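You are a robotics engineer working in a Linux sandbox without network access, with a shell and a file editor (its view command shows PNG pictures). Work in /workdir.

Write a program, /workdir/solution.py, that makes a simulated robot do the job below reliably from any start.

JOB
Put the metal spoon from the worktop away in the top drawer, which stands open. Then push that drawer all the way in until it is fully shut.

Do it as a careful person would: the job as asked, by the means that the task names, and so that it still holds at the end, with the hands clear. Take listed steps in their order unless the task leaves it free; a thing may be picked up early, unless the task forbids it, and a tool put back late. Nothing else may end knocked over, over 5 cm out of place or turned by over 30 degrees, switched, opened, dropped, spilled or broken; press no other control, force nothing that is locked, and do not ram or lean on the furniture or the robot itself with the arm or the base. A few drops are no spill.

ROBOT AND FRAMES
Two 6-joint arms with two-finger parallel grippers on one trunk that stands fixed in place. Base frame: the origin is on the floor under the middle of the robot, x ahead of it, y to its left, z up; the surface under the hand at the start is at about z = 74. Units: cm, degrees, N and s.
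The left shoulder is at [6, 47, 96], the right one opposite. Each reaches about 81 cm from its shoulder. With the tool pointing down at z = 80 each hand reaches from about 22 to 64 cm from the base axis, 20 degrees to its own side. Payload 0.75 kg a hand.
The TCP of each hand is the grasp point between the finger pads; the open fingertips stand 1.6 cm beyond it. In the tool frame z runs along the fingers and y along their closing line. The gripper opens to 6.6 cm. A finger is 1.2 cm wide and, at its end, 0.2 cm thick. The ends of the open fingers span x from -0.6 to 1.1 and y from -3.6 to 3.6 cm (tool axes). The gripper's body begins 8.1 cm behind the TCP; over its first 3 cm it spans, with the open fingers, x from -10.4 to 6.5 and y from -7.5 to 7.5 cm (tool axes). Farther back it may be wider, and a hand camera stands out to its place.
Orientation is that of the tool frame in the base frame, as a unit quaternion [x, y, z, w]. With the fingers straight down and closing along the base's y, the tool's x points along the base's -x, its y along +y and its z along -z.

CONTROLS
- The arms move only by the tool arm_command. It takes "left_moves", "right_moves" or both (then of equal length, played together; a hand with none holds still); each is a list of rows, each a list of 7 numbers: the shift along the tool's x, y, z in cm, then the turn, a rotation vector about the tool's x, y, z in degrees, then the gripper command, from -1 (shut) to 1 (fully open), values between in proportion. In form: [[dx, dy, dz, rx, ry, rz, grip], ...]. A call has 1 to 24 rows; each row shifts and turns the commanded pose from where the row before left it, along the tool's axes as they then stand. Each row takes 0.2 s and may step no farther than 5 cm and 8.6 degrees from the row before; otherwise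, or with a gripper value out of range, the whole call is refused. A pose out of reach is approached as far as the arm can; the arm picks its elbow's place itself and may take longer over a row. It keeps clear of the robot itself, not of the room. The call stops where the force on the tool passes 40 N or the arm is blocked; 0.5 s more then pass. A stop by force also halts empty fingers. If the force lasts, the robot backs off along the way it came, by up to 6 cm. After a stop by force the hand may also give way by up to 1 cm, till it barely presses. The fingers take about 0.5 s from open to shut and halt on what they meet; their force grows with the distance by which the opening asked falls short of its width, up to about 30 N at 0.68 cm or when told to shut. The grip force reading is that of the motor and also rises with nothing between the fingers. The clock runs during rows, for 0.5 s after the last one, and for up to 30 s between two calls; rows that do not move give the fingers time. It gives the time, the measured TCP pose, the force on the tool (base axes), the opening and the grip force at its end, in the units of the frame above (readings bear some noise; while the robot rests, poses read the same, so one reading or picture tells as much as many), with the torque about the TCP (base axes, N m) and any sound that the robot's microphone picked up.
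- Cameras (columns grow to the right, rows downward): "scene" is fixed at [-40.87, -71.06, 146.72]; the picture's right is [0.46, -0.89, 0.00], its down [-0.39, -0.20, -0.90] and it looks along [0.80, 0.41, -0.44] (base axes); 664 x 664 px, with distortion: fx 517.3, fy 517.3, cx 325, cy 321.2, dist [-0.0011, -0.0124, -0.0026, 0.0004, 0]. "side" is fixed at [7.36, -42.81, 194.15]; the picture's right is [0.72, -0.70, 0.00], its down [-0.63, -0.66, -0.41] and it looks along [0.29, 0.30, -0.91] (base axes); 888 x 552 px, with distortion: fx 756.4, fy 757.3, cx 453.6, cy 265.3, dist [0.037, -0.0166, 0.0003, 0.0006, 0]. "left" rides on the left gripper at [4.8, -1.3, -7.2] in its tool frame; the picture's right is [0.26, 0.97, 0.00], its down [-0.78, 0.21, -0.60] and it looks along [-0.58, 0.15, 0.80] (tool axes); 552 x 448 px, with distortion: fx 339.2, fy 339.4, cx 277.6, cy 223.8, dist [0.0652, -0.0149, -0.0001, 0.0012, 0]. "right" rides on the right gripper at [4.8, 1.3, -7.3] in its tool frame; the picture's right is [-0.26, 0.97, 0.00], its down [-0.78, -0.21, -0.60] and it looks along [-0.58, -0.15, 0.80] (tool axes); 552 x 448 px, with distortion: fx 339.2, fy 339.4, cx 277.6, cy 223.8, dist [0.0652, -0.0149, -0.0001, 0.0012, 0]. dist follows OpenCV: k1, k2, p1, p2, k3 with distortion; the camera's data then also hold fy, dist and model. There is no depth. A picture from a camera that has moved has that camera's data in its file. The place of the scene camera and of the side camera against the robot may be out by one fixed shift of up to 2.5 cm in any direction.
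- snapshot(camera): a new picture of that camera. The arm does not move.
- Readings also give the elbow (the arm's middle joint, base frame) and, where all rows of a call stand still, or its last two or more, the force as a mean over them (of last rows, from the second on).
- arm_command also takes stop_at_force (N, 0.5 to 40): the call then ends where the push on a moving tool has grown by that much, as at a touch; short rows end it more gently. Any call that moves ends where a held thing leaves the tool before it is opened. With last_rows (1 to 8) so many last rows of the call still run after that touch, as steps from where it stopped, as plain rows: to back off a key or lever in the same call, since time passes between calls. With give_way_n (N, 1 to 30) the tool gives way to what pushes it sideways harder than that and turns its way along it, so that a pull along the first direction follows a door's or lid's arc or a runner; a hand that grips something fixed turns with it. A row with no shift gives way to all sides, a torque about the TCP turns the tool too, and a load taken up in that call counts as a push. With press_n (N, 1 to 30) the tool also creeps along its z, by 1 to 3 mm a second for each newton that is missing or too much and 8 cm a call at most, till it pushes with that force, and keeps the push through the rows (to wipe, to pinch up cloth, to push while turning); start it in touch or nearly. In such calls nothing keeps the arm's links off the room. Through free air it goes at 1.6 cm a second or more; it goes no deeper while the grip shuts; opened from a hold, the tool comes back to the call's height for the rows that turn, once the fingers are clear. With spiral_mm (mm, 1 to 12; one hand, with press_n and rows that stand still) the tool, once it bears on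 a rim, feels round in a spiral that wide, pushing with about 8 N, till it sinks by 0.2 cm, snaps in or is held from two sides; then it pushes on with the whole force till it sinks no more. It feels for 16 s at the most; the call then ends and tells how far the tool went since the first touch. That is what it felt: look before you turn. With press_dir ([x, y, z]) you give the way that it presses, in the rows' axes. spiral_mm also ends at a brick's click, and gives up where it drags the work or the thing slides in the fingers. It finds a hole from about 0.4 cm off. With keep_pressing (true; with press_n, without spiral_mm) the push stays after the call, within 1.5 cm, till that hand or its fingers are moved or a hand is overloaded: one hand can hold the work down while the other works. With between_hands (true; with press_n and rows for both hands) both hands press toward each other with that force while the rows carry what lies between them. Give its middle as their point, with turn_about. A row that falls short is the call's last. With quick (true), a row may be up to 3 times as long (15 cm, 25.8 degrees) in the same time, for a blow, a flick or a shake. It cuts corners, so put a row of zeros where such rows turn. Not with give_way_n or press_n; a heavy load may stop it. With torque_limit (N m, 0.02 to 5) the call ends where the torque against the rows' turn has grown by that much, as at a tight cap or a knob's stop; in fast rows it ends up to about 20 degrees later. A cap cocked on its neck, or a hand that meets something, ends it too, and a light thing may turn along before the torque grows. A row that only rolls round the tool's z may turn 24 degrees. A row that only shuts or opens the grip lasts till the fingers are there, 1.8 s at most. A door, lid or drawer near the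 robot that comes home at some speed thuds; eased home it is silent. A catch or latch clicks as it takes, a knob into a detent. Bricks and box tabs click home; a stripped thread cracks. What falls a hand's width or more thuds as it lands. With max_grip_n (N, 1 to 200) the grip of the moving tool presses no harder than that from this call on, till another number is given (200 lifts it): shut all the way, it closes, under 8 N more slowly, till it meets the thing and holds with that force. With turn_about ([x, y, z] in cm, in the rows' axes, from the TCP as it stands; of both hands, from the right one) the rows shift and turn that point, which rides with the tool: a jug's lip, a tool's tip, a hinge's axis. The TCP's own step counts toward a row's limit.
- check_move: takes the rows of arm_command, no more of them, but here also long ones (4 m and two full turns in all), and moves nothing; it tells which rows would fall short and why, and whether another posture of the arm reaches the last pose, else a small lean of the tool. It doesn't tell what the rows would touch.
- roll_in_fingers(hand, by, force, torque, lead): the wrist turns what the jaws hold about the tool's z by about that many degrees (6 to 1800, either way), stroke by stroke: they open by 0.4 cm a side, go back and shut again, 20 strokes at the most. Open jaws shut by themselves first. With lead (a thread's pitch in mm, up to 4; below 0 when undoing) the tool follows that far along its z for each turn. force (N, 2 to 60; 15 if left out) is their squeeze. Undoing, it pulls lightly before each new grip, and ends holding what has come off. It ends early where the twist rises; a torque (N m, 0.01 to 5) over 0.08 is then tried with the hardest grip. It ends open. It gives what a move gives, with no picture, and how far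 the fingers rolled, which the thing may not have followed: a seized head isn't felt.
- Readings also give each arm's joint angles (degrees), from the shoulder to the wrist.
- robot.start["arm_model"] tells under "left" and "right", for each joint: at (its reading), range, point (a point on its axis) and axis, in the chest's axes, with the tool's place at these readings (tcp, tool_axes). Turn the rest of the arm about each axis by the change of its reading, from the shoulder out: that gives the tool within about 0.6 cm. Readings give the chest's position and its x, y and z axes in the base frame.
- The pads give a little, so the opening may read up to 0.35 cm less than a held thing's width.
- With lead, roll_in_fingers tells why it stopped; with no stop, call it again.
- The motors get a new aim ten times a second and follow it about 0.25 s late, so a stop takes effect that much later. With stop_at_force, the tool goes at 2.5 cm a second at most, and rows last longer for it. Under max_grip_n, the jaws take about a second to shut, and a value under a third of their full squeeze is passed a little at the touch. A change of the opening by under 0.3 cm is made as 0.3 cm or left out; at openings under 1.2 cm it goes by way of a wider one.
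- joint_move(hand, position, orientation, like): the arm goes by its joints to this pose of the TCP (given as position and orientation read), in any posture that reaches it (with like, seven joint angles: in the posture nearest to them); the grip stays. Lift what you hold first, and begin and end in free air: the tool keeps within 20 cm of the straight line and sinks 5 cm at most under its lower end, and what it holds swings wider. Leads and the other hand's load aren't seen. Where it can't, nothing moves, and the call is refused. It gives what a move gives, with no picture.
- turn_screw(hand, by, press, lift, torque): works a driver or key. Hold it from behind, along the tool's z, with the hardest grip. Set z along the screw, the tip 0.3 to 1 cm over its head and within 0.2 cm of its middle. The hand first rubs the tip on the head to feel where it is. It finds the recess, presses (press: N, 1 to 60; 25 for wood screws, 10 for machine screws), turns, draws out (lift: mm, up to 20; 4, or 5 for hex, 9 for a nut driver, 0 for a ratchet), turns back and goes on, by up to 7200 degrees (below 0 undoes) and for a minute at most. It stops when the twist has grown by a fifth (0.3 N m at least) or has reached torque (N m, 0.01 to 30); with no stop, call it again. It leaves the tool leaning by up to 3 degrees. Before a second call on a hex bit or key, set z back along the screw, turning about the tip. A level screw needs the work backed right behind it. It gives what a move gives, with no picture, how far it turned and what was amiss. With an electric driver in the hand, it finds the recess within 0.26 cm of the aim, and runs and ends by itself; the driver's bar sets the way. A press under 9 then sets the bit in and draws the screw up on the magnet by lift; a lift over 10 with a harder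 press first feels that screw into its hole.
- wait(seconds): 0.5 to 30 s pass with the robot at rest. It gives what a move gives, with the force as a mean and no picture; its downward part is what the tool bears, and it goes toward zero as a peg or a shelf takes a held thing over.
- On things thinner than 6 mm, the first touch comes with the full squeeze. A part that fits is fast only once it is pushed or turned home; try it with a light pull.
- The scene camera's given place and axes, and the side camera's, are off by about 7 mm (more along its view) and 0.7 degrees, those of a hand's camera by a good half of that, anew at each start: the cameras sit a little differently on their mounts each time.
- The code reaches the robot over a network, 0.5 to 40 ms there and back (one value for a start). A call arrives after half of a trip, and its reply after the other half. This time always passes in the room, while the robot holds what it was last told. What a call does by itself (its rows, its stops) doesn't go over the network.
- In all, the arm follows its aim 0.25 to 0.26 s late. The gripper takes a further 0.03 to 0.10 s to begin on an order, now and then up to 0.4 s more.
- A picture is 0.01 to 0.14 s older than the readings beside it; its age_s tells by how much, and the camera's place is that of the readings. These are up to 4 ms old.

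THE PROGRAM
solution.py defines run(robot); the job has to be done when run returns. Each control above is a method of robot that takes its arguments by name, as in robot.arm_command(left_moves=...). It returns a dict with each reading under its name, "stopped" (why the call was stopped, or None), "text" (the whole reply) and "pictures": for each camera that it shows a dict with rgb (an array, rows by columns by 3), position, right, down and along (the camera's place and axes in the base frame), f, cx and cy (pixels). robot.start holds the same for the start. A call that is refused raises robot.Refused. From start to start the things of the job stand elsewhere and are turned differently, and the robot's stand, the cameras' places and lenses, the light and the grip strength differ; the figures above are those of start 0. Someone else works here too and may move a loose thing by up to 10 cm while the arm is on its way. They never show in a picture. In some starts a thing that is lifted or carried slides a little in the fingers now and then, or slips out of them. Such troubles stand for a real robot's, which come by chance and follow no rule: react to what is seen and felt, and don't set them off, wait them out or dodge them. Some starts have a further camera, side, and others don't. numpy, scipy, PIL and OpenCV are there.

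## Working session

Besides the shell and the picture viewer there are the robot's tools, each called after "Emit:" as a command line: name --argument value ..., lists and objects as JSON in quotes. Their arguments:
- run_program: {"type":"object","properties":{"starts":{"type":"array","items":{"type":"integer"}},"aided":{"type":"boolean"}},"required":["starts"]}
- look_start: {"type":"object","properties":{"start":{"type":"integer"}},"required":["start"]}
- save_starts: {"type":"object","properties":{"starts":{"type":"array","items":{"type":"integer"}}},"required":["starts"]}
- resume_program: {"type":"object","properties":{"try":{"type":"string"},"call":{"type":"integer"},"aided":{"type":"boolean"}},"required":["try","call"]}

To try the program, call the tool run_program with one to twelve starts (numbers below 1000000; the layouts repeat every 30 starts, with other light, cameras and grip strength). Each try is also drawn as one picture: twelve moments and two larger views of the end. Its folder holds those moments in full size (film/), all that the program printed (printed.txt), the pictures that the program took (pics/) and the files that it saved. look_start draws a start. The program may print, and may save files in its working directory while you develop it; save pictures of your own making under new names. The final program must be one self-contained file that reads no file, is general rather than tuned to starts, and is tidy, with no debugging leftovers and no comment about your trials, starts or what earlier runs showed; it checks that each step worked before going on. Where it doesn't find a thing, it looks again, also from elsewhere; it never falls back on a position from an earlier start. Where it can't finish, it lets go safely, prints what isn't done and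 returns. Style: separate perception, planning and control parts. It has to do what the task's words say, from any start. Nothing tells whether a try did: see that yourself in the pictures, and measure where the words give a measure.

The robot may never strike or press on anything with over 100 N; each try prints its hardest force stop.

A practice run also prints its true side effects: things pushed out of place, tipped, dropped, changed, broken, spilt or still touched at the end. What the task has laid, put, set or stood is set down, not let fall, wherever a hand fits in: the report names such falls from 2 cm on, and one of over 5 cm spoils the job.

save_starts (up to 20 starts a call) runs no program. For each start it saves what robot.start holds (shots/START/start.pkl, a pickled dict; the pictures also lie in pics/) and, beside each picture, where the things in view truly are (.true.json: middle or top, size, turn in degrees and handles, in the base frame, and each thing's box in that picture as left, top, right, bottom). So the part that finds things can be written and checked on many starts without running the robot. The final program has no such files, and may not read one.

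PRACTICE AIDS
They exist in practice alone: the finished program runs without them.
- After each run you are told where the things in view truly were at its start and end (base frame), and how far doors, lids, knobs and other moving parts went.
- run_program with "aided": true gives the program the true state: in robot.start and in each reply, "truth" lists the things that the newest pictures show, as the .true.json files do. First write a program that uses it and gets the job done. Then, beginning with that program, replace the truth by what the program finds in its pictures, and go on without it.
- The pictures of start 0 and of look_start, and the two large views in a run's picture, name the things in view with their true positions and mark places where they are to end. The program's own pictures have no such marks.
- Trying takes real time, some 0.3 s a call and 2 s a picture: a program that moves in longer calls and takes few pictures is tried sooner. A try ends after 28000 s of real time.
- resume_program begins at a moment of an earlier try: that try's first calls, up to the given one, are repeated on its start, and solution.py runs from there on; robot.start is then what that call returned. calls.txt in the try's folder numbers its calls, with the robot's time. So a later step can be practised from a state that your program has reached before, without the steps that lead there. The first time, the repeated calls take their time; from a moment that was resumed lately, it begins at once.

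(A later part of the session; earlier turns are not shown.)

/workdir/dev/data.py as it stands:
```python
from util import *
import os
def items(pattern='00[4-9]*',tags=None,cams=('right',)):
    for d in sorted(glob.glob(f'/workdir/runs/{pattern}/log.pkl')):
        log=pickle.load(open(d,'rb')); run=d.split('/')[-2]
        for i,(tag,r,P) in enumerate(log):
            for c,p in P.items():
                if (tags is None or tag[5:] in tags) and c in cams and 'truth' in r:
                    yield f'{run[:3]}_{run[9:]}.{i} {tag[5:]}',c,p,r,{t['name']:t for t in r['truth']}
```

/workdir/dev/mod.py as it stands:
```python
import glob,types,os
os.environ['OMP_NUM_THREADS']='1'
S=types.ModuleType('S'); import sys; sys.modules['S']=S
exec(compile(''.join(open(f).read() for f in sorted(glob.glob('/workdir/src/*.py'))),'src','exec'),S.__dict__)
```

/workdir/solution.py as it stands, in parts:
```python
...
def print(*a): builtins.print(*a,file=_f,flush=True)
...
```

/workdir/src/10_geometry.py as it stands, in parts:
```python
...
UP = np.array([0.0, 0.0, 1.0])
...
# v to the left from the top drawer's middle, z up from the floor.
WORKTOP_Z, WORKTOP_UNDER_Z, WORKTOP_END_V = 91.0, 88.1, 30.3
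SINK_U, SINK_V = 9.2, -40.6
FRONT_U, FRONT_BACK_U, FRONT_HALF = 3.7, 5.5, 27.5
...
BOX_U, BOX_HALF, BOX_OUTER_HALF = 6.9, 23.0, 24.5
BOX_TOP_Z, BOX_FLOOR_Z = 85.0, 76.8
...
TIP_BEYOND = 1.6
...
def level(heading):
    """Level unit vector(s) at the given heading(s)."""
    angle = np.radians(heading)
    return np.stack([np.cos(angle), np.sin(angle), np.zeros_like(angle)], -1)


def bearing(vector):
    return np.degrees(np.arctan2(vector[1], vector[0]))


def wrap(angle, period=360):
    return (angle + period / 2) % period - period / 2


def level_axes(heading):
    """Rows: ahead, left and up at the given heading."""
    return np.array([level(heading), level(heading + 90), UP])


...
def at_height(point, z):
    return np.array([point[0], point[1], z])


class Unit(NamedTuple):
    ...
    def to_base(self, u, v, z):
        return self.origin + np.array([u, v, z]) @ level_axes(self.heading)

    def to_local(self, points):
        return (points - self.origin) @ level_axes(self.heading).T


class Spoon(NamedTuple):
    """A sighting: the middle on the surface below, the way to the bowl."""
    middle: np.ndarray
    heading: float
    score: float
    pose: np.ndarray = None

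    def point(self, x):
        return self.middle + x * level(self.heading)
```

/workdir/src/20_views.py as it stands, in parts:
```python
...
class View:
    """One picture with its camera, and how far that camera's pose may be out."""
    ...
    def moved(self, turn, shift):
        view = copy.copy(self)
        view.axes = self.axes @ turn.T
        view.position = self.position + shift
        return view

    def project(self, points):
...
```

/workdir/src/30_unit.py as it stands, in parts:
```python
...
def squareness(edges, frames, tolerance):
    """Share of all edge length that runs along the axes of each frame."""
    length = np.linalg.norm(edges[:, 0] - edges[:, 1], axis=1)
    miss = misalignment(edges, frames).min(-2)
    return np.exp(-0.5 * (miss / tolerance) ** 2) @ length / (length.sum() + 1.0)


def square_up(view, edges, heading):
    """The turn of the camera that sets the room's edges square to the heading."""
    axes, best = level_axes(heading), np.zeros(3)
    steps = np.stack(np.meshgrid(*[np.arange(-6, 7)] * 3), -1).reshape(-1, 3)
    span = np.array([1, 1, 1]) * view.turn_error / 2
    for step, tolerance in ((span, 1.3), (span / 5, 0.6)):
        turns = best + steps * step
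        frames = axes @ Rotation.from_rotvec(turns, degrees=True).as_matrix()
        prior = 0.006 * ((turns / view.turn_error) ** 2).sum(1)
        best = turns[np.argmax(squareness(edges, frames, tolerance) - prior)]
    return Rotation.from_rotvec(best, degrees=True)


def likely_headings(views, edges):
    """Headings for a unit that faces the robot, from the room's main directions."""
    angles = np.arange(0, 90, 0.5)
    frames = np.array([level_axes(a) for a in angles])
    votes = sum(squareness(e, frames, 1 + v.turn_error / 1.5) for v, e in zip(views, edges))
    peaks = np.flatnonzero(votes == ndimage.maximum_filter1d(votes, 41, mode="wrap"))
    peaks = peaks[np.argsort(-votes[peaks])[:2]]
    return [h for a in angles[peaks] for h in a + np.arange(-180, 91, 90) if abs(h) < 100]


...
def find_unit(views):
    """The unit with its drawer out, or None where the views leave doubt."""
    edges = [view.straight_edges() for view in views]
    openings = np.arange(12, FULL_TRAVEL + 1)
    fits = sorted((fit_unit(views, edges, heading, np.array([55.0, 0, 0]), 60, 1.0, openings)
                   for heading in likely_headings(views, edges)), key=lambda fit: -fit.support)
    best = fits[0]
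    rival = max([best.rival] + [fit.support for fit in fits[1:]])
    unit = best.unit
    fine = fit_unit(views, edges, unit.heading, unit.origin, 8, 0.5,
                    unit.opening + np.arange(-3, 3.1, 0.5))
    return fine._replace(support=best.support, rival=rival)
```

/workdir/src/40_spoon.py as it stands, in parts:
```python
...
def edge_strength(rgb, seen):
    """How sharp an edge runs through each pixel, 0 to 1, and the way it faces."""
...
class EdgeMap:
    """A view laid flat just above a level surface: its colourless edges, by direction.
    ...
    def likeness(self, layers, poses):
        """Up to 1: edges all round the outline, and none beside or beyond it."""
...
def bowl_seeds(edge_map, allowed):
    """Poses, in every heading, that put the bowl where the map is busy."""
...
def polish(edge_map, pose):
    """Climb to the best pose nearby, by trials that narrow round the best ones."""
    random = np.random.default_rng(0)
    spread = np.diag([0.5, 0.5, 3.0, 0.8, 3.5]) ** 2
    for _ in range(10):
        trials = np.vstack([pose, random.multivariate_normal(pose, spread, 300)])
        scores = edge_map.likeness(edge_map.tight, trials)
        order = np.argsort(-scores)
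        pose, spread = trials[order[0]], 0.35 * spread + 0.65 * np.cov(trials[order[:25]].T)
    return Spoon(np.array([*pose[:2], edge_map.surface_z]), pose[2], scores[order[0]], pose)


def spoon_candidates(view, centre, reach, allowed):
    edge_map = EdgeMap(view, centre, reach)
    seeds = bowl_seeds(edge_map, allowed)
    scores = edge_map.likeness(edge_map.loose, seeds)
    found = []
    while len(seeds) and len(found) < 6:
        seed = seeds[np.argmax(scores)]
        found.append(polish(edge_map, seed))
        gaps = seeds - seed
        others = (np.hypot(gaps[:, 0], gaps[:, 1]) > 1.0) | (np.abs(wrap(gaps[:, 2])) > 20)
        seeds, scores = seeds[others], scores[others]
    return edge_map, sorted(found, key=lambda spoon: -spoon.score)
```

View /workdir/v/a.png

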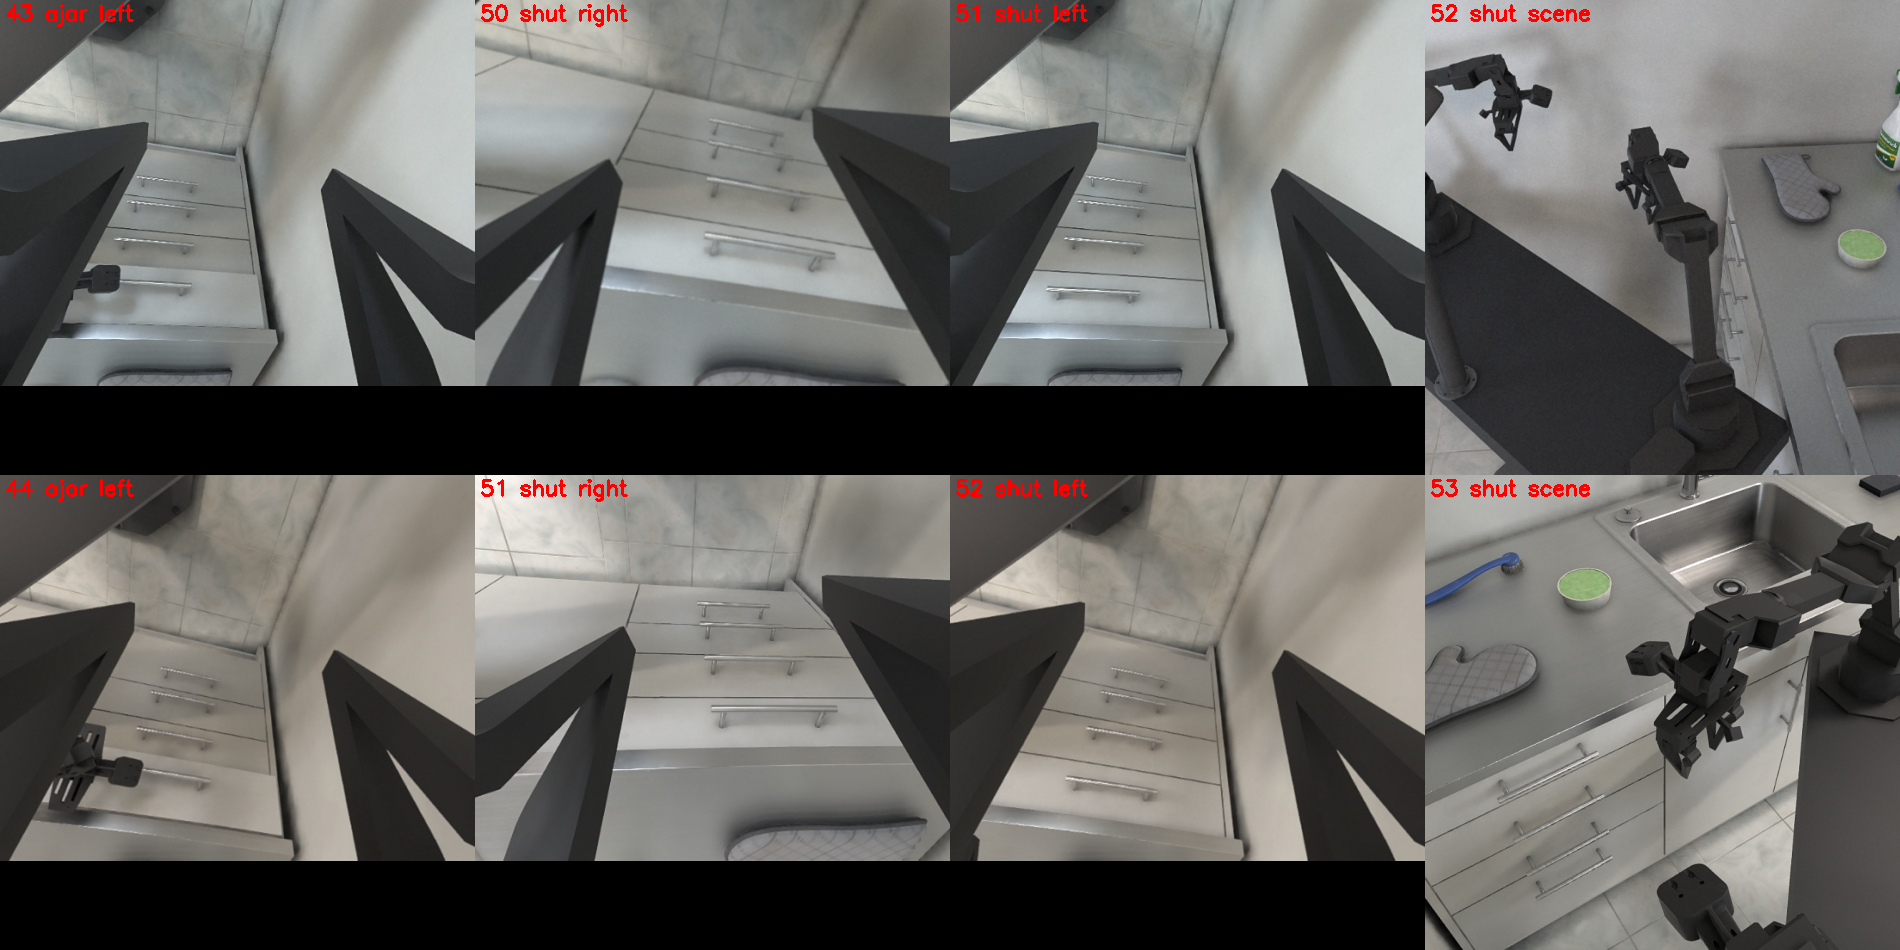

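```bash
cd /workdir; python - <<'EOF'
s=open('src/30_unit.py').read()
s=s.replace('''    votes = sum(squareness(e, frames, 1 + v.turn_error / 1.5) for v, e in zip(views, edges))
''','''    votes = sum(squareness(e, frames, 1 + v.turn_error / 1.5) / v.turn_error ** 2
                for v, e in zip(views, edges))
''')
s=s.replace('''    span = np.array([1, 1, 1]) * view.turn_error / 2
    for step, tolerance in ((span, 1.3), (span / 5, 0.6)):
''','''    for step, tolerance in ((view.turn_error / 2, 1.3), (view.turn_error / 10, 0.6)):
''')
s=s.replace('''    """The unit with its drawer out, or None where the views leave doubt."""''','''    """The best fit of the unit, with its drawer out, anywhere ahead of the robot."""''')
open('src/30_unit.py','w').write(s)
EOF
cd dev; cat tu.py; python t13.py | cut -c1-120 | tail -13;  python tu.py 'scene,left,right;scene,side,left,right' | tail -8
```

```text
from mod import S
from util import *
import time,os
sets=sys.argv[1].split(';')
def err(f,th):
    o=cabinet_origin(th)-0.3*U; u=f.unit
    return np.r_[(u.origin-o)@np.array([U,V]).T,u.heading+45,u.opening-32]
for names in sets:
    rows=[];t=time.time()
    for n in sorted(int(d) for d in os.listdir('../shots')):
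        s,th=load(n); Vs=[S.View(c,p) for c,p in s['pictures'].items() if c in names.split(',')]
        f=S.find_unit(Vs); e=err(f,th); rows.append(np.r_[n,e,f.support,f.rival/f.support])
    rows=np.array(rows); bad=(np.abs(rows[:,1:5])>[3.5,3.5,2.5,2]).any(1)
    print(names,'t',round((time.time()-t)/len(rows),1),'rms',np.sqrt((rows[~bad,1:5]**2).mean(0)),'max',np.abs(rows[~bad,1:5]).max(0),'support',np.percentile(rows[~bad,5],[0,10,50]),'ratio',np.percentile(rows[~bad,6],[50,90,100]))
    for r in rows[bad]: print('  bad',r)
_start2   1.0  -0.4 h -0.1 o  0.5 s  980 r0.91 |   2.1  -0.2 h -0.2 o  1.0 s  895 r0.89 |   1.0  -0.2 h -0.1 o  0.5 s 13
start23   0.6  -0.7 h -0.0 o  0.5 s 1121 r0.88 |   0.9  -0.7 h -0.1 o  0.0 s 1093 r0.84 |   0.3  -0.8 h -0.0 o  0.0 s 17
_start9   0.8  -0.3 h -0.1 o  0.0 s 1205 r0.81 |   0.4  -0.3 h -0.1 o -0.5 s 1188 r0.77 |   0.7  -0.4 h -0.1 o  0.0 s 17
start33   0.4  -0.5 h -0.7 o  0.0 s 1001 r0.86 |   0.4  -0.5 h -0.6 o  0.0 s 1001 r0.82 |   0.6  -1.0 h -1.4 o  0.5 s 15
start34   0.2   0.2 h -0.1 o  0.5 s 1090 r0.90 |  -0.2  -0.7 h -0.2 o  0.0 s 1131 r0.83 |  -0.7  -0.4 h -0.2 o -0.5 s 16
start36  -0.2  -1.1 h  0.4 o  0.0 s 1187 r0.87 |   0.1  -0.9 h  0.4 o  0.0 s 1208 r0.80 |  -0.2  -0.9 h  0.4 o  0.0 s 17
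start42   2.0   0.1 h -0.8 o  1.0 s  904 r0.88 |   1.3   0.6 h -0.7 o  0.5 s  821 r0.84 |  -0.4   0.1 h -0.9 o -1.5 s 13
start43   0.6  -0.6 h -0.2 o  0.0 s  999 r0.87 |  -0.1  -0.6 h -0.2 o  0.0 s 1053 r0.81 |   0.5  -0.6 h -0.3 o  0.0 s 15
start48   1.2   1.1 h -0.0 o  0.5 s 1067 r0.85 |   0.6   0.6 h -0.1 o  0.0 s  985 r0.76 |   1.0   0.3 h  0.0 o  0.5 s 14
start49  -0.8  -0.1 h -0.3 o -1.0 s  881 r0.88 |  -0.5  -0.4 h -0.4 o -1.0 s  867 r0.81 |  -0.7  -0.3 h -0.3 o -1.0 s 14
start51  -0.4  -1.5 h -0.1 o -0.5 s  967 r0.87 |   0.0  -1.5 h -0.2 o -0.5 s  807 r0.82 |   0.1  -2.2 h -0.0 o -0.5 s 13
start54   1.4  -0.8 h  0.4 o  1.0 s 1145 r0.89 |   1.3  -0.8 h  0.4 o  1.0 s 1177 r0.85 |   1.1  -0.9 h  0.4 o  1.0 s 17
start57   1.2  -0.5 h  0.1 o  1.0 s 1141 r0.88 |   0.9  -0.8 h  0.1 o  1.0 s 1126 r0.86 |  -0.4  -0.7 h  0.2 o -0.5 s 16Traceback (most recent call last):
  File "/workdir/dev/tu.py", line 11, in <module>
    s,th=load(n); Vs=[S.View(c,p) for c,p in s['pictures'].items() if c in names.split(',')]
                      ~~~~~~^^^^^
TypeError: View.__init__() missing 1 required positional argument: 'readings'
```

```bash
cd /workdir; sed -i 's/S.View(c,p) for/S.View(c,p,s) for/' dev/tu.py
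python - <<'EOF'
s=open('src/40_spoon.py').read()
i=s.index('def spoon_candidates')
s=s[:i]+'''def find_spoon(view, unit, spot, reach, least):
    """The best likeness of the spoon on the surface round `spot`, if at least `least`."""
    allowed = unit.on_worktop if spot[2] == WORKTOP_Z else unit.in_drawer
    edge_map = EdgeMap(view, spot, reach)
    seeds = bowl_seeds(edge_map, allowed)
    scores = edge_map.likeness(edge_map.loose, seeds)
    found = []
    while len(seeds) and len(found) < 6:
        seed = seeds[np.argmax(scores)]
        found.append(polish(edge_map, seed))
        gaps = seeds - seed
        others = (np.hypot(gaps[:, 0], gaps[:, 1]) > 1.0) | (np.abs(wrap(gaps[:, 2])) > 20)
        seeds, scores = seeds[others], scores[others]
    return max((spoon for spoon in found if spoon.score >= least),
               key=lambda spoon: spoon.score, default=None)


def handle_showing(view, position, axes):
    """Up to 1: how clearly a handle runs from between the fingertips toward the camera."""
    strength, facing = edge_strength(view.rgb.astype(np.float32), np.ones_like(view.gray))
    across, pitch, yaw = (grid.reshape(-1, 1) for grid in np.meshgrid(
        np.arange(-1.2, 1.21, 0.04), np.radians(np.arange(-20, 51, 10)), np.radians(np.arange(-16, 17, 2))))
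    length = np.linspace(1.9, 3.6, 18)
    points = np.stack([length * np.cos(pitch), across + length * np.sin(yaw),
                       0.5 - length * np.sin(pitch)], -1)
    pixels = view.project(position + points @ axes.T)
    run = pixels[:, -1:] - pixels[:, :1]
    on, faces = (ndimage.map_coordinates(layer, pixels[..., ::-1].transpose(2, 0, 1), order=0)
                 for layer in (strength, facing))
    return (on * np.sin(faces - np.arctan2(run[..., 1], run[..., 0])) ** 8).mean(1).max()
'''
s=s.replace("pose[2], scores[order[0]], pose)","pose[2], scores[order[0]])")
open('src/40_spoon.py','w').write(s)
s=open('src/10_geometry.py').read()
s=s.replace("    pose: np.ndarray = None\n","")
s=s.replace('''        return (points - self.origin) @ level_axes(self.heading).T
''','''        return np.moveaxis((points - self.origin) @ level_axes(self.heading).T, -1, 0)

    def on_worktop(self, points):
        u, v, _ = self.to_local(points)
        clear_of_sink = (v > SINK_V - 5) | (u < SINK_U + 4)
        return (u > -4) & (u < WORKTOP_DEPTH) & (v < WORKTOP_END_V) & clear_of_sink

    def in_drawer(self, points):
        u, v, _ = self.to_local(points)
        return (u > BOX_U - self.opening - 3) & (u < 8) & (np.abs(v) < BOX_HALF + 2)
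''')
s=s.replace("WORKTOP_Z, WORKTOP_UNDER_Z, WORKTOP_END_V = 91.0, 88.1, 30.3","WORKTOP_Z, WORKTOP_UNDER_Z, WORKTOP_END_V, WORKTOP_DEPTH = 91.0, 88.1, 30.3, 56.0")
open('src/10_geometry.py','w').write(s)
EOF
cat > src/50_plan.py <<'EOF'
# ------------------------------------------------------------------ planning

WRIST_TO_TCP, WRIST_REACH, ROLL_LIMIT = 20.0, 58.0, 170.0
GRIPPER_BODY = np.array([[x, y, -8.1] for x in (-10.4, 6.5) for y in (-7.5, 7.5)])
CLEAR_Z = WORKTOP_Z + 9.5
GRIP_X = 1.0
LAY_V, PUSH_V, PUSH_Z = -8.0, -15.0, 82.5
NO_LEAN = np.zeros(3)


class Pose(NamedTuple):
    """The fingers point down but for the lean; the camera looks toward the heading."""
    position: np.ndarray
    heading: float
    lean: np.ndarray

    def axes(self):
        ahead = level(self.heading)
        upright = np.column_stack([-ahead, np.cross(UP, ahead), -UP])
        return Rotation.from_rotvec(np.cross(self.lean, UP), degrees=True).as_matrix() @ upright

    def wrist(self):
        return self.position - WRIST_TO_TCP * self.axes()[:, 2]

    def shifted(self, shift):
        return self._replace(position=self.position + shift)


class Planner:
    """Poses for the arm that hangs from this shoulder."""

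    def __init__(self, shoulder):
        self.shoulder = shoulder

    def distance(self, point):
        return np.hypot(*(point - self.shoulder)[:2])

    def outward(self, point):
        return bearing(point - self.shoulder)

    def reaching(self, position, heading, lean=NO_LEAN):
        """The pose, leant outward as far as the reach needs and within the wrist's roll."""
        for extra in range(45):
            pose = Pose(position, heading, lean + extra * level(self.outward(position)))
            if np.linalg.norm(pose.wrist() - self.shoulder) < WRIST_REACH:
                break
        arm = self.outward(pose.wrist())
        return pose._replace(heading=arm + np.clip(wrap(heading - arm), -ROLL_LIMIT, ROLL_LIMIT))

    def drawn_in(self, direction, radius, rise):
        return self.reaching(self.shoulder + radius * level(direction) + rise * UP, direction)

    def looking_at(self, spot, swing=0.0):
        """A pose from which the hand's camera sees all round the spot."""
        heading = self.outward(spot) + swing
        place = spot - 12 * level(heading)
        radius = np.clip(self.distance(place), 26, 37 if spot[2] == WORKTOP_Z else 44)
        place = self.shoulder + radius * level(self.outward(place))
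        return self.reaching(at_height(place, spot[2] + 27), heading)

    def search_spots(self, unit):
        """Places on the worktop that the arm can reach, nearest first, then the drawer."""
        spots = [unit.to_base(u, v, WORKTOP_Z) for u in (10, 28) for v in range(-46, 20, 16)]
        spots = [spot for spot in spots if 28 < self.distance(spot) < 66]
        return sorted(spots, key=self.distance) + [self.laying_spot(unit)]

    def over_handle(self, spoon, height, setback=0.0):
        """Fingers across the handle, with the bowl ahead of the camera."""
        return self.reaching(spoon.point(GRIP_X - setback) + height * UP, spoon.heading)

    def fits_in_drawer(self, unit, spoon):
        """Whether the gripper can go down to a spoon that lies in the drawer."""
        pose = self.over_handle(spoon, TIP_BEYOND)
        u, v, _ = unit.to_local(pose.position + GRIPPER_BODY @ pose.axes().T)
        return u.min() > BOX_U - unit.opening + 1 and u.max() < -2 and np.abs(v).max() < BOX_HALF + 2

    @staticmethod
    def laying_spot(unit):
        return unit.to_base((FRONT_BACK_U - unit.opening) / 2, LAY_V, BOX_FLOOR_Z)

    def over_drawer(self, unit, z):
        return self.reaching(at_height(self.laying_spot(unit), z), unit.heading + 90)

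    def carrying(self, unit):
        """Turn the spoon over the worktop, then cross the edge where the drawer lies below."""
        return [self.reaching(unit.to_base(7, LAY_V - 6, CLEAR_Z), unit.heading + 90),
                self.over_drawer(unit, CLEAR_Z - 1)]

    def pushing(self, unit, u, z=PUSH_Z):
        """Fingertips toward the drawer's front, ever flatter so as to pass under the worktop."""
        lean = np.interp(u, [-24, -6], [25, 65]) * level(unit.heading)
        return self.reaching(unit.to_base(u, PUSH_V, z), unit.heading + 90, lean)

    def facing_front(self, unit):
        return self.reaching(unit.to_base(-25, PUSH_V, CLEAR_Z + 4), unit.heading + 20)


EOF
cat > src/60_control.py <<'EOF'
# ------------------------------------------------------------------- control

FULL_WIDTH = 6.6
ROWS_PER_CALL = 24


class Arm:
    """Drives one arm from its measured pose; keeps its readings and what was heard."""

    def __init__(self, robot, side):
        self.robot, self.side, self.readings = robot, side, robot.start
        chest = np.array(robot.start["chest position"])
        self.shoulder = chest + robot.start["arm_model"][side]["point"][1]
        self.opening = FULL_WIDTH
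        self.heard = ""

    @property
    def position(self):
        return np.array(self.readings[self.side + "_position"], float)

    @property
    def axes(self):
        return Rotation.from_quat(self.readings[self.side + "_orientation"]).as_matrix()

    @property
    def width(self):
        return self.readings[self.side + "_gripper_width"]

    @property
    def pose(self):
        """The heading is counted on from the arm's own, as the wrist rolls."""
        across, _, along = self.axes.T
        lean = level(bearing(along)) * np.degrees(np.arccos(min(1.0, -along[2])))
        ahead = Rotation.from_rotvec(np.cross(UP, lean), degrees=True).apply(-across)
        arm = bearing(self.position - WRIST_TO_TCP * along - self.shoulder)
        return Pose(self.position, arm + wrap(bearing(ahead) - arm), lean)

    def look(self, camera=None):
        name = camera or self.side
        return View(name, self.robot.snapshot(camera=name)["pictures"][name], self.readings)

    def _play(self, steps, **options):
        """True if all steps ran, False if the robot stopped them."""
        grip = 2 * self.opening / FULL_WIDTH - 1
        rows = [[*map(float, step), grip] for step in steps]
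        for first in range(0, len(rows), ROWS_PER_CALL):
            moves = {self.side + "_moves": rows[first:first + ROWS_PER_CALL]}
            self.readings = self.robot.arm_command(**moves, **options)
            self.heard += self.readings["text"].partition("heard:")[2].partition("\n")[0]
            if self.readings["stopped"]:
                return False
        return True

    def move(self, *goals, step=3.0):
        """Go through the poses, by at most `step` a row."""
        path = [self.pose]
        for goal in goals:
            start = path[-1]
            turn = abs(goal.heading - start.heading) + np.linalg.norm(goal.lean - start.lean)
            count = 1 + int(max(np.linalg.norm(goal.position - start.position) / step, turn / 7))
            path += [Pose(*(a + (b - a) * (k + 1) / count for a, b in zip(start, goal)))
                     for k in range(count)]
        return self._play([
            [*(b.position - a.position) @ a.axes(),
             *Rotation.from_matrix(a.axes().T @ b.axes()).as_rotvec(degrees=True)]
            for a, b in zip(path, path[1:])])

    def set_opening(self, opening):
        self.opening = opening
        self._play(np.zeros((3, 6)))

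    def press(self, direction, force, limit, stroke=np.zeros(3)):
        """Creep along the direction. True once the hand is held up, False after `limit`."""
        start = self.position
        for _ in range(20):
            before = self.position
            steps = [[*stroke @ self.axes / 8, 0, 0, 0]] * 8
            self._play(steps, press_n=force, press_dir=(direction @ self.axes).tolist())
            stroke = np.zeros(3)
            if (self.position - before) @ direction < 0.12:
                return True
            if (self.position - start) @ direction > limit:
                break
        return False

    def ease(self):
        """Take the push off the fingertips."""
        self._play([[0, 0, -0.4, 0, 0, 0]])


EOF
cat > src/70_job.py <<'EOF'
# ----------------------------------------------------------------------- job

APPROACH = ((18.0, 8.0), (10.0, 4.0), (5.5, 0.0))
GRASP_OPENING, RELEASE_OPENING = 4.3, 3.0
LIKENESS_FAR, LIKENESS_NEAR = 0.45, 0.36
ATTEMPTS = 8


class Unfinished(Exception):
    """A step cannot be done."""


class Job:
    def __init__(self, robot):
        self.arm, self.idle_arm = Arm(robot, "right"), Arm(robot, "left")
        self.plan = Planner(self.arm.shoulder)
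        self.start = robot.start
        self.fixed_cameras = [name for name in ("side", "scene") if name in robot.start["pictures"]]
        self.unit = None
        self.to_do = ["put the spoon in the top drawer", "shut the top drawer"]

    def do(self):
        self.locate_unit()
        self.put_spoon_away()
        self.to_do.pop(0)
        self.shut_drawer()
        self.to_do.pop(0)

    # Getting about

    def rise(self):
        """Go straight up till the hand is clear of the worktop and all that is low on it."""
        pose = self.arm.pose
        if pose.position[2] > CLEAR_Z - 2:
            return True
        return self.arm.move(self.plan.reaching(at_height(pose.position, CLEAR_Z), pose.heading), step=1.5)

    def travel(self, goal):
        """Go to the goal over the top of things."""
        for _ in range(3):
            self.rise()
            above = self.plan.reaching(at_height(goal.position, CLEAR_Z), goal.heading, goal.lean)
            if self.arm.move(*([above] if goal.position[2] < CLEAR_Z else []), goal):
                return
        raise Unfinished("the arm is blocked")

    # Finding things

    def locate_unit(self):
        """Draw the idle arm in, then look from ever more places till one fit stands out."""
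        views = [View(name, picture, self.start) for name, picture in self.start["pictures"].items()
                 if name not in self.fixed_cameras]
        self.idle_arm.move(Planner(self.idle_arm.shoulder).drawn_in(-45, 25, 16))
        views.append(self.idle_arm.look())
        for direction in (45, 15, 70, 30, 0):
            self.travel(self.plan.drawn_in(direction, 34, 23))
            views.append(self.arm.look())
            fit = find_unit(views + [self.arm.look(name) for name in self.fixed_cameras])
            if fit.support > 500 and fit.rival < 0.92 * fit.support:
                self.unit = fit.unit
                return
        raise Unfinished("the open drawer was not found")

    def sightings(self, last_spot):
        """Look for the spoon, or None, at its last place first and then from all round."""
        for swing in (0, -35, 35):
            if last_spot is not None:
                yield self.look_at(last_spot, swing)
            for name in self.fixed_cameras:
                middle = self.unit.to_base(18, -22, WORKTOP_Z)
                yield find_spoon(self.arm.look(name), self.unit, middle, 34, LIKENESS_FAR + 0.05)
            for spot in self.plan.search_spots(self.unit):
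                yield self.look_at(spot, swing)

    def look_at(self, spot, swing):
        self.arm.opening = FULL_WIDTH
        self.travel(self.plan.looking_at(spot, swing))
        return find_spoon(self.arm.look(), self.unit, spot, 28, LIKENESS_FAR)

    def look_again(self, spoon):
        """A fresh sighting from where the hand is now."""
        near = self.arm.position[2] - spoon.middle[2] < 8
        reach, least = (14, LIKENESS_NEAR) if near else (22, LIKENESS_FAR)
        return find_spoon(self.arm.look(), self.unit, spoon.middle, reach, least)

    def holding(self):
        """A handle held by its flat faces is too thin to show in the width."""
        arm = self.arm
        return arm.width > 0.25 or handle_showing(arm.look(), arm.position, arm.axes) > 0.5

    # The spoon

    def put_spoon_away(self):
        last_spot, laid = None, False
        for _ in range(ATTEMPTS):
            spoon = next(filter(None, self.sightings(last_spot)), None)
            if spoon is None:
                raise Unfinished("the spoon was not found")
            in_drawer = spoon.middle[2] == BOX_FLOOR_Z
            if in_drawer and (laid or not self.plan.fits_in_drawer(self.unit, spoon)):
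                return
            laid = self.pick_up(spoon) and self.lay_in_drawer(in_drawer)
            last_spot = self.spot_below()
        raise Unfinished("the spoon could not be brought to the drawer")

    def spot_below(self):
        place = self.arm.position
        over_drawer = self.unit.to_local(place)[0] < 0 and self.unit.in_drawer(place)
        return at_height(place, BOX_FLOOR_Z if over_drawer else WORKTOP_Z)

    def miss(self, spoon):
        """How far the fingers are off the grip: along the handle, across it, and turned."""
        along, across, _ = level_axes(spoon.heading) @ (self.arm.position - spoon.point(GRIP_X))
        return np.abs([along, across, wrap(self.arm.pose.heading - spoon.heading)])

    def approach(self, spoon):
        """Come down in stages, looking at each; begin again if the spoon has moved."""
        stage, corrections = 0, 0
        for _ in range(12):
            height, setback = APPROACH[stage]
            self.arm.opening = GRASP_OPENING if stage == len(APPROACH) - 1 else FULL_WIDTH
            goal = self.plan.over_handle(spoon, height, setback)
            if stage == 0:
                self.travel(goal)
            elif not self.arm.move(self.plan.same_roll(goal, self.arm.pose), step=1.5):
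                return None
            expected, spoon = spoon, self.look_again(spoon)
            if spoon is None:
                return None
            if (np.linalg.norm(spoon.middle - expected.middle) > (3 if stage else 6)
                    or abs(wrap(spoon.heading - expected.heading)) > 20):
                stage = 0
            elif stage < len(APPROACH) - 1:
                stage += 1
            elif (self.miss(spoon) < [0.6, 0.6, 20]).all() or corrections == 3:
                return spoon
            else:
                corrections += 1
        return None

    def pick_up(self, spoon):
        arm = self.arm
        spoon = self.approach(spoon)
        if spoon is None:
            return False
        arm.press(-UP, 5, 7)
        on_surface = arm.position[2] < spoon.middle[2] + TIP_BEYOND + 0.7
        spoon = self.look_again(spoon)
        if not on_surface or spoon is None or (self.miss(spoon) > [1.8, 1.4, 28]).any():
            return False
        arm.ease()
        arm.set_opening(0)
        return self.holding() and self.rise() and self.holding()

    def lay_in_drawer(self, over_drawer):
        arm = self.arm
        way = self.plan.carrying(self.unit)[int(over_drawer):]
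        down = [self.plan.over_drawer(self.unit, BOX_FLOOR_Z + 5.5)]
        for goals, step in ((way, 2.0), (down, 1.5)):
            for _ in range(3):
                arrived = arm.move(*goals, step=step)
                if not self.holding():
                    return False
                if arrived:
                    break
        self.set_down(BOX_FLOOR_Z)
        return True

    def set_down(self, surface_z):
        """Lower the spoon till it bears. If it hangs aslant, draw it out flat first."""
        arm = self.arm
        arm.press(-UP, 5, 25)
        for stroke in (-2, -2, 4, 3):
            if arm.position[2] < surface_z + TIP_BEYOND + 1.0:
                break
            arm.press(-UP, 8, 10, stroke * level(arm.pose.heading))
        arm.ease()
        arm.set_opening(RELEASE_OPENING)

    # The drawer

    def shut_drawer(self):
        arm, plan, unit = self.arm, self.plan, self.unit
        inward = level(unit.heading)
        home = FRONT_U - TIP_BEYOND
        start = FRONT_U - unit.opening - 6.5
        arm.opening = 0
        self.travel(plan.pushing(unit, start))
        arm.heard = ""
        arm.move(*(plan.pushing(unit, u) for u in np.linspace(start, home - 5, 8)[1:]), step=1.0)
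        shut = False
        for force in (6, 12, 20):
            held_up = arm.press(inward, force, 14)
            short = home - unit.to_local(arm.position)[0]
            shut = "click" in arm.heard or (held_up and force == 20 and short < 2.5)
            if shut:
                break
        reached = unit.to_local(arm.position)[0]
        arm.move(plan.pushing(unit, reached - 11), step=2.0)
        arm.move(plan.facing_front(unit))
        if not shut:
            raise Unfinished("the drawer did not go home")

    def give_up(self):
        """Set down what the hand holds, and take the hand clear."""
        if self.arm.opening == 0 and len(self.to_do) == 2 and self.holding():
            self.set_down(self.spot_below()[2])
        self.rise()


def run(robot):
    job = Job(robot)
    try:
        job.do()
    except (Unfinished, robot.Refused) as trouble:
        print(f"Not done: {' and '.join(job.to_do)} ({trouble}).")
        job.give_up()
    else:
        print("The spoon lies in the top drawer, and the drawer is shut.")
EOF
python - <<'EOF'
s=open('/workdir/src/50_plan.py').read()
s=s.replace('''    def drawn_in(''','''    @staticmethod
    def same_roll(goal, pose):
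        """The goal, but not if it takes the wrist the long way round."""
        return goal if abs(goal.heading - pose.heading) < 90 else goal._replace(heading=pose.heading)

    def drawn_in(''')
open('/workdir/src/50_plan.py','w').write(s)
EOF
cat > dev/wrap.py <<'EOF'


# ---- dev logging
import pickle as _pk, sys as _sys, time as _time
np.set_printoptions(precision=2, suppress=True, linewidth=220)
_f=open('trace.txt','w'); _log=[]; _T={}
def _pr(*a): print(*a,file=_f,flush=True)
def _where():
    f=_sys._getframe(2); n=[]
    while f:
        if isinstance(f.f_locals.get('self'),(Job,Arm)) and f.f_code.co_name not in('_play','do','look'): n.append(f.f_code.co_name)
        f=f.f_back
    return '.'.join(n[::-1][-3:] if len(n)>3 else n[::-1]).replace('put_spoon_away.','')
class _Robot:
    def __init__(s,r): s.r=r; s.start={k:v for k,v in r.start.items() if k!='truth'}; s.Refused=r.Refused; s.last=r.start; s.see(r.start); s.keep('start',r.start['pictures'])
    def see(s,r):
        for t in r.get('truth',[]) or []: _T[t['name']]=t
    def keep(s,tag,P):
        P={c:{**p,'rgb':cv2.imencode('.png',p['rgb'])[1]} for c,p in P.items()}
        _log.append(('snap '+tag,{**{a:b for a,b in s.last.items() if a!='pictures'},'truth':list(_T.values())},P))
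    def arm_command(s,**kw):
        l=s.last=s.r.arm_command(**kw); s.see(l); k='right_' if 'right_moves' in kw else 'left_'
        R=Rotation.from_quat(l[k+'orientation']).as_matrix(); d=_T.get('top sink unit drawer',{}); sp=_T.get('spoon',{})
        _pr(f"{_where():28s} t={l['clock']:.1f} p={l[k+'position']} h={bearing(-R[:,0]):.0f} ln={np.degrees(np.arccos(min(1,-R[2,2]))):.0f} F={np.round(l[k+'force'])} w={l[k+'gripper_width']} q7={l[k+'joint angles'][6]:.0f}",*([f"dr={d.get('now')} sp={sp.get('centre')},{sp.get('yaw')},{sp.get('tilt')}"] if _T else []),'STOP '+l['stopped'] if l['stopped'] else '',*[x for x in l['text'].split('\n') if ':' not in x or not x.startswith(('left','right','chest','clock'))])
        return {k:v for k,v in l.items() if k!='truth'}
    def snapshot(s,camera):
        r=s.r.snapshot(camera=camera); s.see(r); s.keep(_where().split('.')[-1],r['pictures']); return {k:v for k,v in r.items() if k!='truth'}
    def __getattr__(s,k): return getattr(s.r,k)
def _traced(name,fmt):
    g=globals()[name]
    def h(*a,**k):
        r=g(*a,**k); _pr(f'    [{len(_log)-1}]',name,fmt(r,a)); return r
    globals()[name]=h
_traced('find_spoon',lambda r,a:r and f'{r.middle} {wrap(r.heading):.0f} score={r.score:.2f}')
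_traced('handle_showing',lambda r,a:f'{r:.2f}')
_traced('find_unit',lambda r,a:f'{r.unit.origin} {r.unit.heading:.1f} {r.unit.opening} support={r.support:.0f} ratio={r.rival/r.support:.2f}')
_run=run
def run(robot):
    try: _run(_Robot(robot))
    finally: _pk.dump(_log,open('log.pkl','wb'))
EOF
cat > build.sh <<'EOF'
#!/bin/sh
cd /workdir; cat src/*.py > solution.py; [ "$1" = final ] || cat dev/wrap.py $2 >> solution.py; python -m py_compile solution.py && wc -l solution.py
EOF
chmod +x build.sh; ./build.sh; cd dev; cat > t14.py <<'EOF'
from data import *
from mod import S
from scipy.spatial.transform import Rotation
res={}
for name,c,p,r,th in items('00[4-6]*',tags=['closed','held','survey','shut','placed','hover']):
    s=S.handle_showing(S.View(c,p,r),np.array(r['right_position']),Rotation.from_quat(r['right_orientation']).as_matrix())
    res.setdefault(name.split()[1],[]).append(s)
for k,v in res.items(): print(k,np.sort(v))
EOF
python t14.py; python tu.py 'scene,left,right;scene,side,left,right' | tail -8
```

```text
932 solution.py
survey [0.12 0.18 0.18 0.22 0.24 0.33 0.34 0.36 0.37 0.43 0.45 0.45 0.49 0.53 0.53 0.54 0.55 0.58 0.59 0.59 0.59 0.59 0.59 0.6  0.61 0.64 0.64 0.66 0.66 0.67 0.69 0.69 0.7  0.7  0.73 0.73 0.74 0.74 0.75
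 0.77 0.79 0.81 0.84 0.89 0.89 0.9  0.91 0.93 0.96 0.96 0.96 0.97 0.97 0.97 0.97 0.98 0.98]
hover [0.39 0.64 0.85 0.86 0.91 0.94 0.95 0.95 0.96 0.96 0.96 0.97 0.97 0.97 0.98 0.98 0.98 0.99]
closed [0.95 0.96 0.97 0.97 0.97 0.98 0.98 0.98 0.98 0.98 0.98 0.99 0.99 0.99]
held [0.78 0.85 0.89 0.93 0.95 0.95 0.95 0.96 0.96 0.96 0.96 0.96 0.96 0.96 0.97 0.97 0.97 0.97 0.97 0.97 0.97 0.97 0.97 0.97 0.97 0.98 0.98 0.98 0.98 0.98 0.98 0.98 0.98 0.98 0.98 0.98 0.98 0.98 0.98
 0.98 0.98 0.98 0.99 0.99 0.99 0.99 0.99 0.99 0.99 0.99 0.99 0.99 0.99 0.99 0.99 1.  ]
placed [0.17 0.74 0.92 0.94 0.94 0.95 0.95 0.95 0.96 0.96 0.97 0.98 0.98 0.98]
shut [0.4  0.59 0.62 0.65 0.65 0.7  0.74 0.82 0.83 0.85 0.89 0.9  0.9  0.9  0.93]
scene,left,right t 0.5 rms [0.78 0.92 0.37 0.55] max [1.92 2.25 0.66 1.5 ] support [491.21 562.41 748.9 ] ratio [0.81 0.88 0.95]
  bad [ 21.     2.38   3.81  -0.54   1.   491.23   0.86]
scene,side,left,right t 0.8 rms [0.8  0.84 0.22 0.45] max [1.66 2.07 0.43 1.5 ] support [ 665.94  931.46 1133.6 ] ratio [0.8  0.84 0.89]
```

Emit:
run_program --starts '[42,34,57,23,2,0]' --aided true

```text
start 42: the program ran to its end; ended at 89 s after 46 calls; force stops 0; side effects: none; picture: runs/007_start42/film.png
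truly, at the start (base frame, cm): spoon middle [40.5, -45.9, 91.9], turned -60.0 degrees; top sink unit drawer inside top [58.4, -15.3, 76.8], turned -135.0 degrees; top sink unit drawer middle [53.7, -10.6, 78.7], slid to 32.0 (shut 0.0, open 47.5)
truly, at the end (base frame, cm): spoon middle [66.6, -35.4, 77.7], turned 45.0 degrees; top sink unit drawer middle [76.3, -33.3, 78.7], slid to -0.0 (shut 0.0, open 47.5)
truly, parts that move: top sink unit drawer slides from 0 (shut) to 475 (open) mm: 320 at the start, 0 to 320 on the way, -0 at the end; second sink unit drawer slides from 0 (shut) to 475 (open) mm: 0 at the start, 0 to 0 on the way, 0 at the end; third sink unit drawer slides from 0 (shut) to 475 (open) mm: 0 at the start, 0 to 0 on the way, 0 at the end
The spoon lies in the top drawer, and the drawer is shut.

start 34: the program ran to its end; ended at 91 s after 49 calls; force stops 0; side effects: none; picture: runs/007_start34/film.png
truly, at the start (base frame, cm): spoon middle [42.7, -46.5, 91.9], turned 10.0 degrees; top sink unit drawer inside top [58.4, -15.3, 76.8], turned -135.0 degrees; top sink unit drawer middle [53.7, -10.6, 78.7], slid to 32.0 (shut 0.0, open 47.5); tub of dish soap paste middle [62.7, -47.2, 92.7], turned -135.0 degrees
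truly, at the end (base frame, cm): spoon middle [65.5, -36.9, 77.7], turned 46.0 degrees; top sink unit drawer middle [76.3, -33.3, 78.7], slid to -0.0 (shut 0.0, open 47.5)
truly, parts that move: top sink unit drawer slides from 0 (shut) to 475 (open) mm: 320 at the start, 0 to 320 on the way, -0 at the end; second sink unit drawer slides from 0 (shut) to 475 (open) mm: 0 at the start, 0 to 0 on the way, 0 at the end; third sink unit drawer slides from 0 (shut) to 475 (open) mm: 0 at the start, 0 to 0 on the way, 0 at the end
The spoon lies in the top drawer, and the drawer is shut.

start 57: the program ran to its end; ended at 102 s after 52 calls; force stops 0; side effects: none; picture: runs/007_start57/film.png
truly, at the start (base frame, cm): spoon middle [51.1, -44.2, 91.9], turned -103.0 degrees; top sink unit drawer inside top [58.4, -15.3, 76.8], turned -135.0 degrees; top sink unit drawer middle [53.7, -10.6, 78.7], slid to 32.0 (shut 0.0, open 47.5); tap spout middle [44.4, -97.0, 118.2], turned to 0.0 degrees (shut 0.0, open 60.0)
truly, at the end (base frame, cm): spoon middle [64.3, -37.5, 77.7], turned 40.0 degrees; top sink unit drawer middle [76.3, -33.3, 78.7], slid to -0.0 (shut 0.0, open 47.5)
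truly, parts that move: top sink unit drawer slides from 0 (shut) to 475 (open) mm: 320 at the start, -0 to 320 on the way, -0 at the end; tap spout turns from 0 (shut) to 60 (open) degrees: 0 at the start, 0 to 0 on the way, 0 at the end; second sink unit drawer slides from 0 (shut) to 475 (open) mm: 0 at the start, 0 to 0 on the way, 0 at the end; third sink unit drawer slides from 0 (shut) to 475 (open) mm: 0 at the start, 0 to 0 on the way, 0 at the end
The spoon lies in the top drawer, and the drawer is shut.

start 23: the program ran to its end; ended at 115 s after 61 calls; force stops 0; side effects: none; picture: runs/007_start23/film.png
truly, at the start (base frame, cm): spoon middle [50.6, -44.6, 91.9], turned 165.0 degrees; top sink unit drawer inside top [65.4, -15.3, 76.8], turned -135.0 degrees; top sink unit drawer middle [60.8, -10.6, 78.7], slid to 32.0 (shut 0.0, open 47.5)
truly, at the end (base frame, cm): spoon middle [73.5, -35.6, 77.7], turned 46.0 degrees; top sink unit drawer middle [83.4, -33.3, 78.7], slid to -0.0 (shut 0.0, open 47.5)
truly, parts that move: top sink unit drawer slides from 0 (shut) to 475 (open) mm: 320 at the start, 0 to 328.7 on the way, -0 at the end; second sink unit drawer slides from 0 (shut) to 475 (open) mm: 0 at the start, 0 to 0 on the way, 0 at the end; third sink unit drawer slides from 0 (shut) to 475 (open) mm: 0 at the start, 0 to 0 on the way, 0 at the end
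The spoon lies in the top drawer, and the drawer is shut.

start 2: the program ran to its end; ended at 107 s after 57 calls; force stops 0; side effects: none; picture: runs/007_start2/film.png
truly, at the start (base frame, cm): spoon middle [41.0, -49.2, 91.9], turned 123.0 degrees; top sink unit drawer inside top [58.4, -15.3, 76.8], turned -135.0 degrees; top sink unit drawer middle [53.7, -10.6, 78.7], slid to 32.0 (shut 0.0, open 47.5); tub of dish soap paste middle [64.3, -48.7, 92.7], turned -135.0 degrees
truly, at the end (base frame, cm): spoon middle [66.2, -36.1, 77.7], turned 45.0 degrees; top sink unit drawer middle [76.3, -33.3, 78.7], slid to -0.0 (shut 0.0, open 47.5)
truly, parts that move: top sink unit drawer slides from 0 (shut) to 475 (open) mm: 320 at the start, -0 to 320 on the way, -0 at the end; tap spout turns from 0 (shut) to 60 (open) degrees: 0 at the start, 0 to 0 on the way, 0 at the end; second sink unit drawer slides from 0 (shut) to 475 (open) mm: 0 at the start, 0 to 0 on the way, 0 at the end; third sink unit drawer slides from 0 (shut) to 475 (open) mm: 0 at the start, 0 to 0 on the way, 0 at the end
The spoon lies in the top drawer, and the drawer is shut.

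start 0: the program ran to its end; ended at 191 s after 101 calls; force stops 0; side effects: none; picture: runs/007_start0/film.png
truly, at the start (base frame, cm): spoon middle [49.6, -40.2, 91.9], turned 140.0 degrees; top sink unit drawer inside top [58.4, -15.3, 76.8], turned -135.0 degrees; top sink unit drawer middle [53.7, -10.6, 78.7], slid to 32.0 (shut 0.0, open 47.5); plug middle [62.9, -88.7, 92.6], turned -135.0 degrees
truly, at the end (base frame, cm): spoon middle [65.7, -36.7, 77.7], turned 47.0 degrees; top sink unit drawer middle [76.3, -33.3, 78.7], slid to -0.0 (shut 0.0, open 47.5)
truly, parts that move: top sink unit drawer slides from 0 (shut) to 475 (open) mm: 320 at the start, 0 to 332.2 on the way, -0 at the end; second sink unit drawer slides from 0 (shut) to 475 (open) mm: 0 at the start, 0 to 0 on the way, 0 at the end; third sink unit drawer slides from 0 (shut) to 475 (open) mm: 0 at the start, 0 to 0 on the way, 0 at the end
The spoon lies in the top drawer, and the drawer is shut.
```

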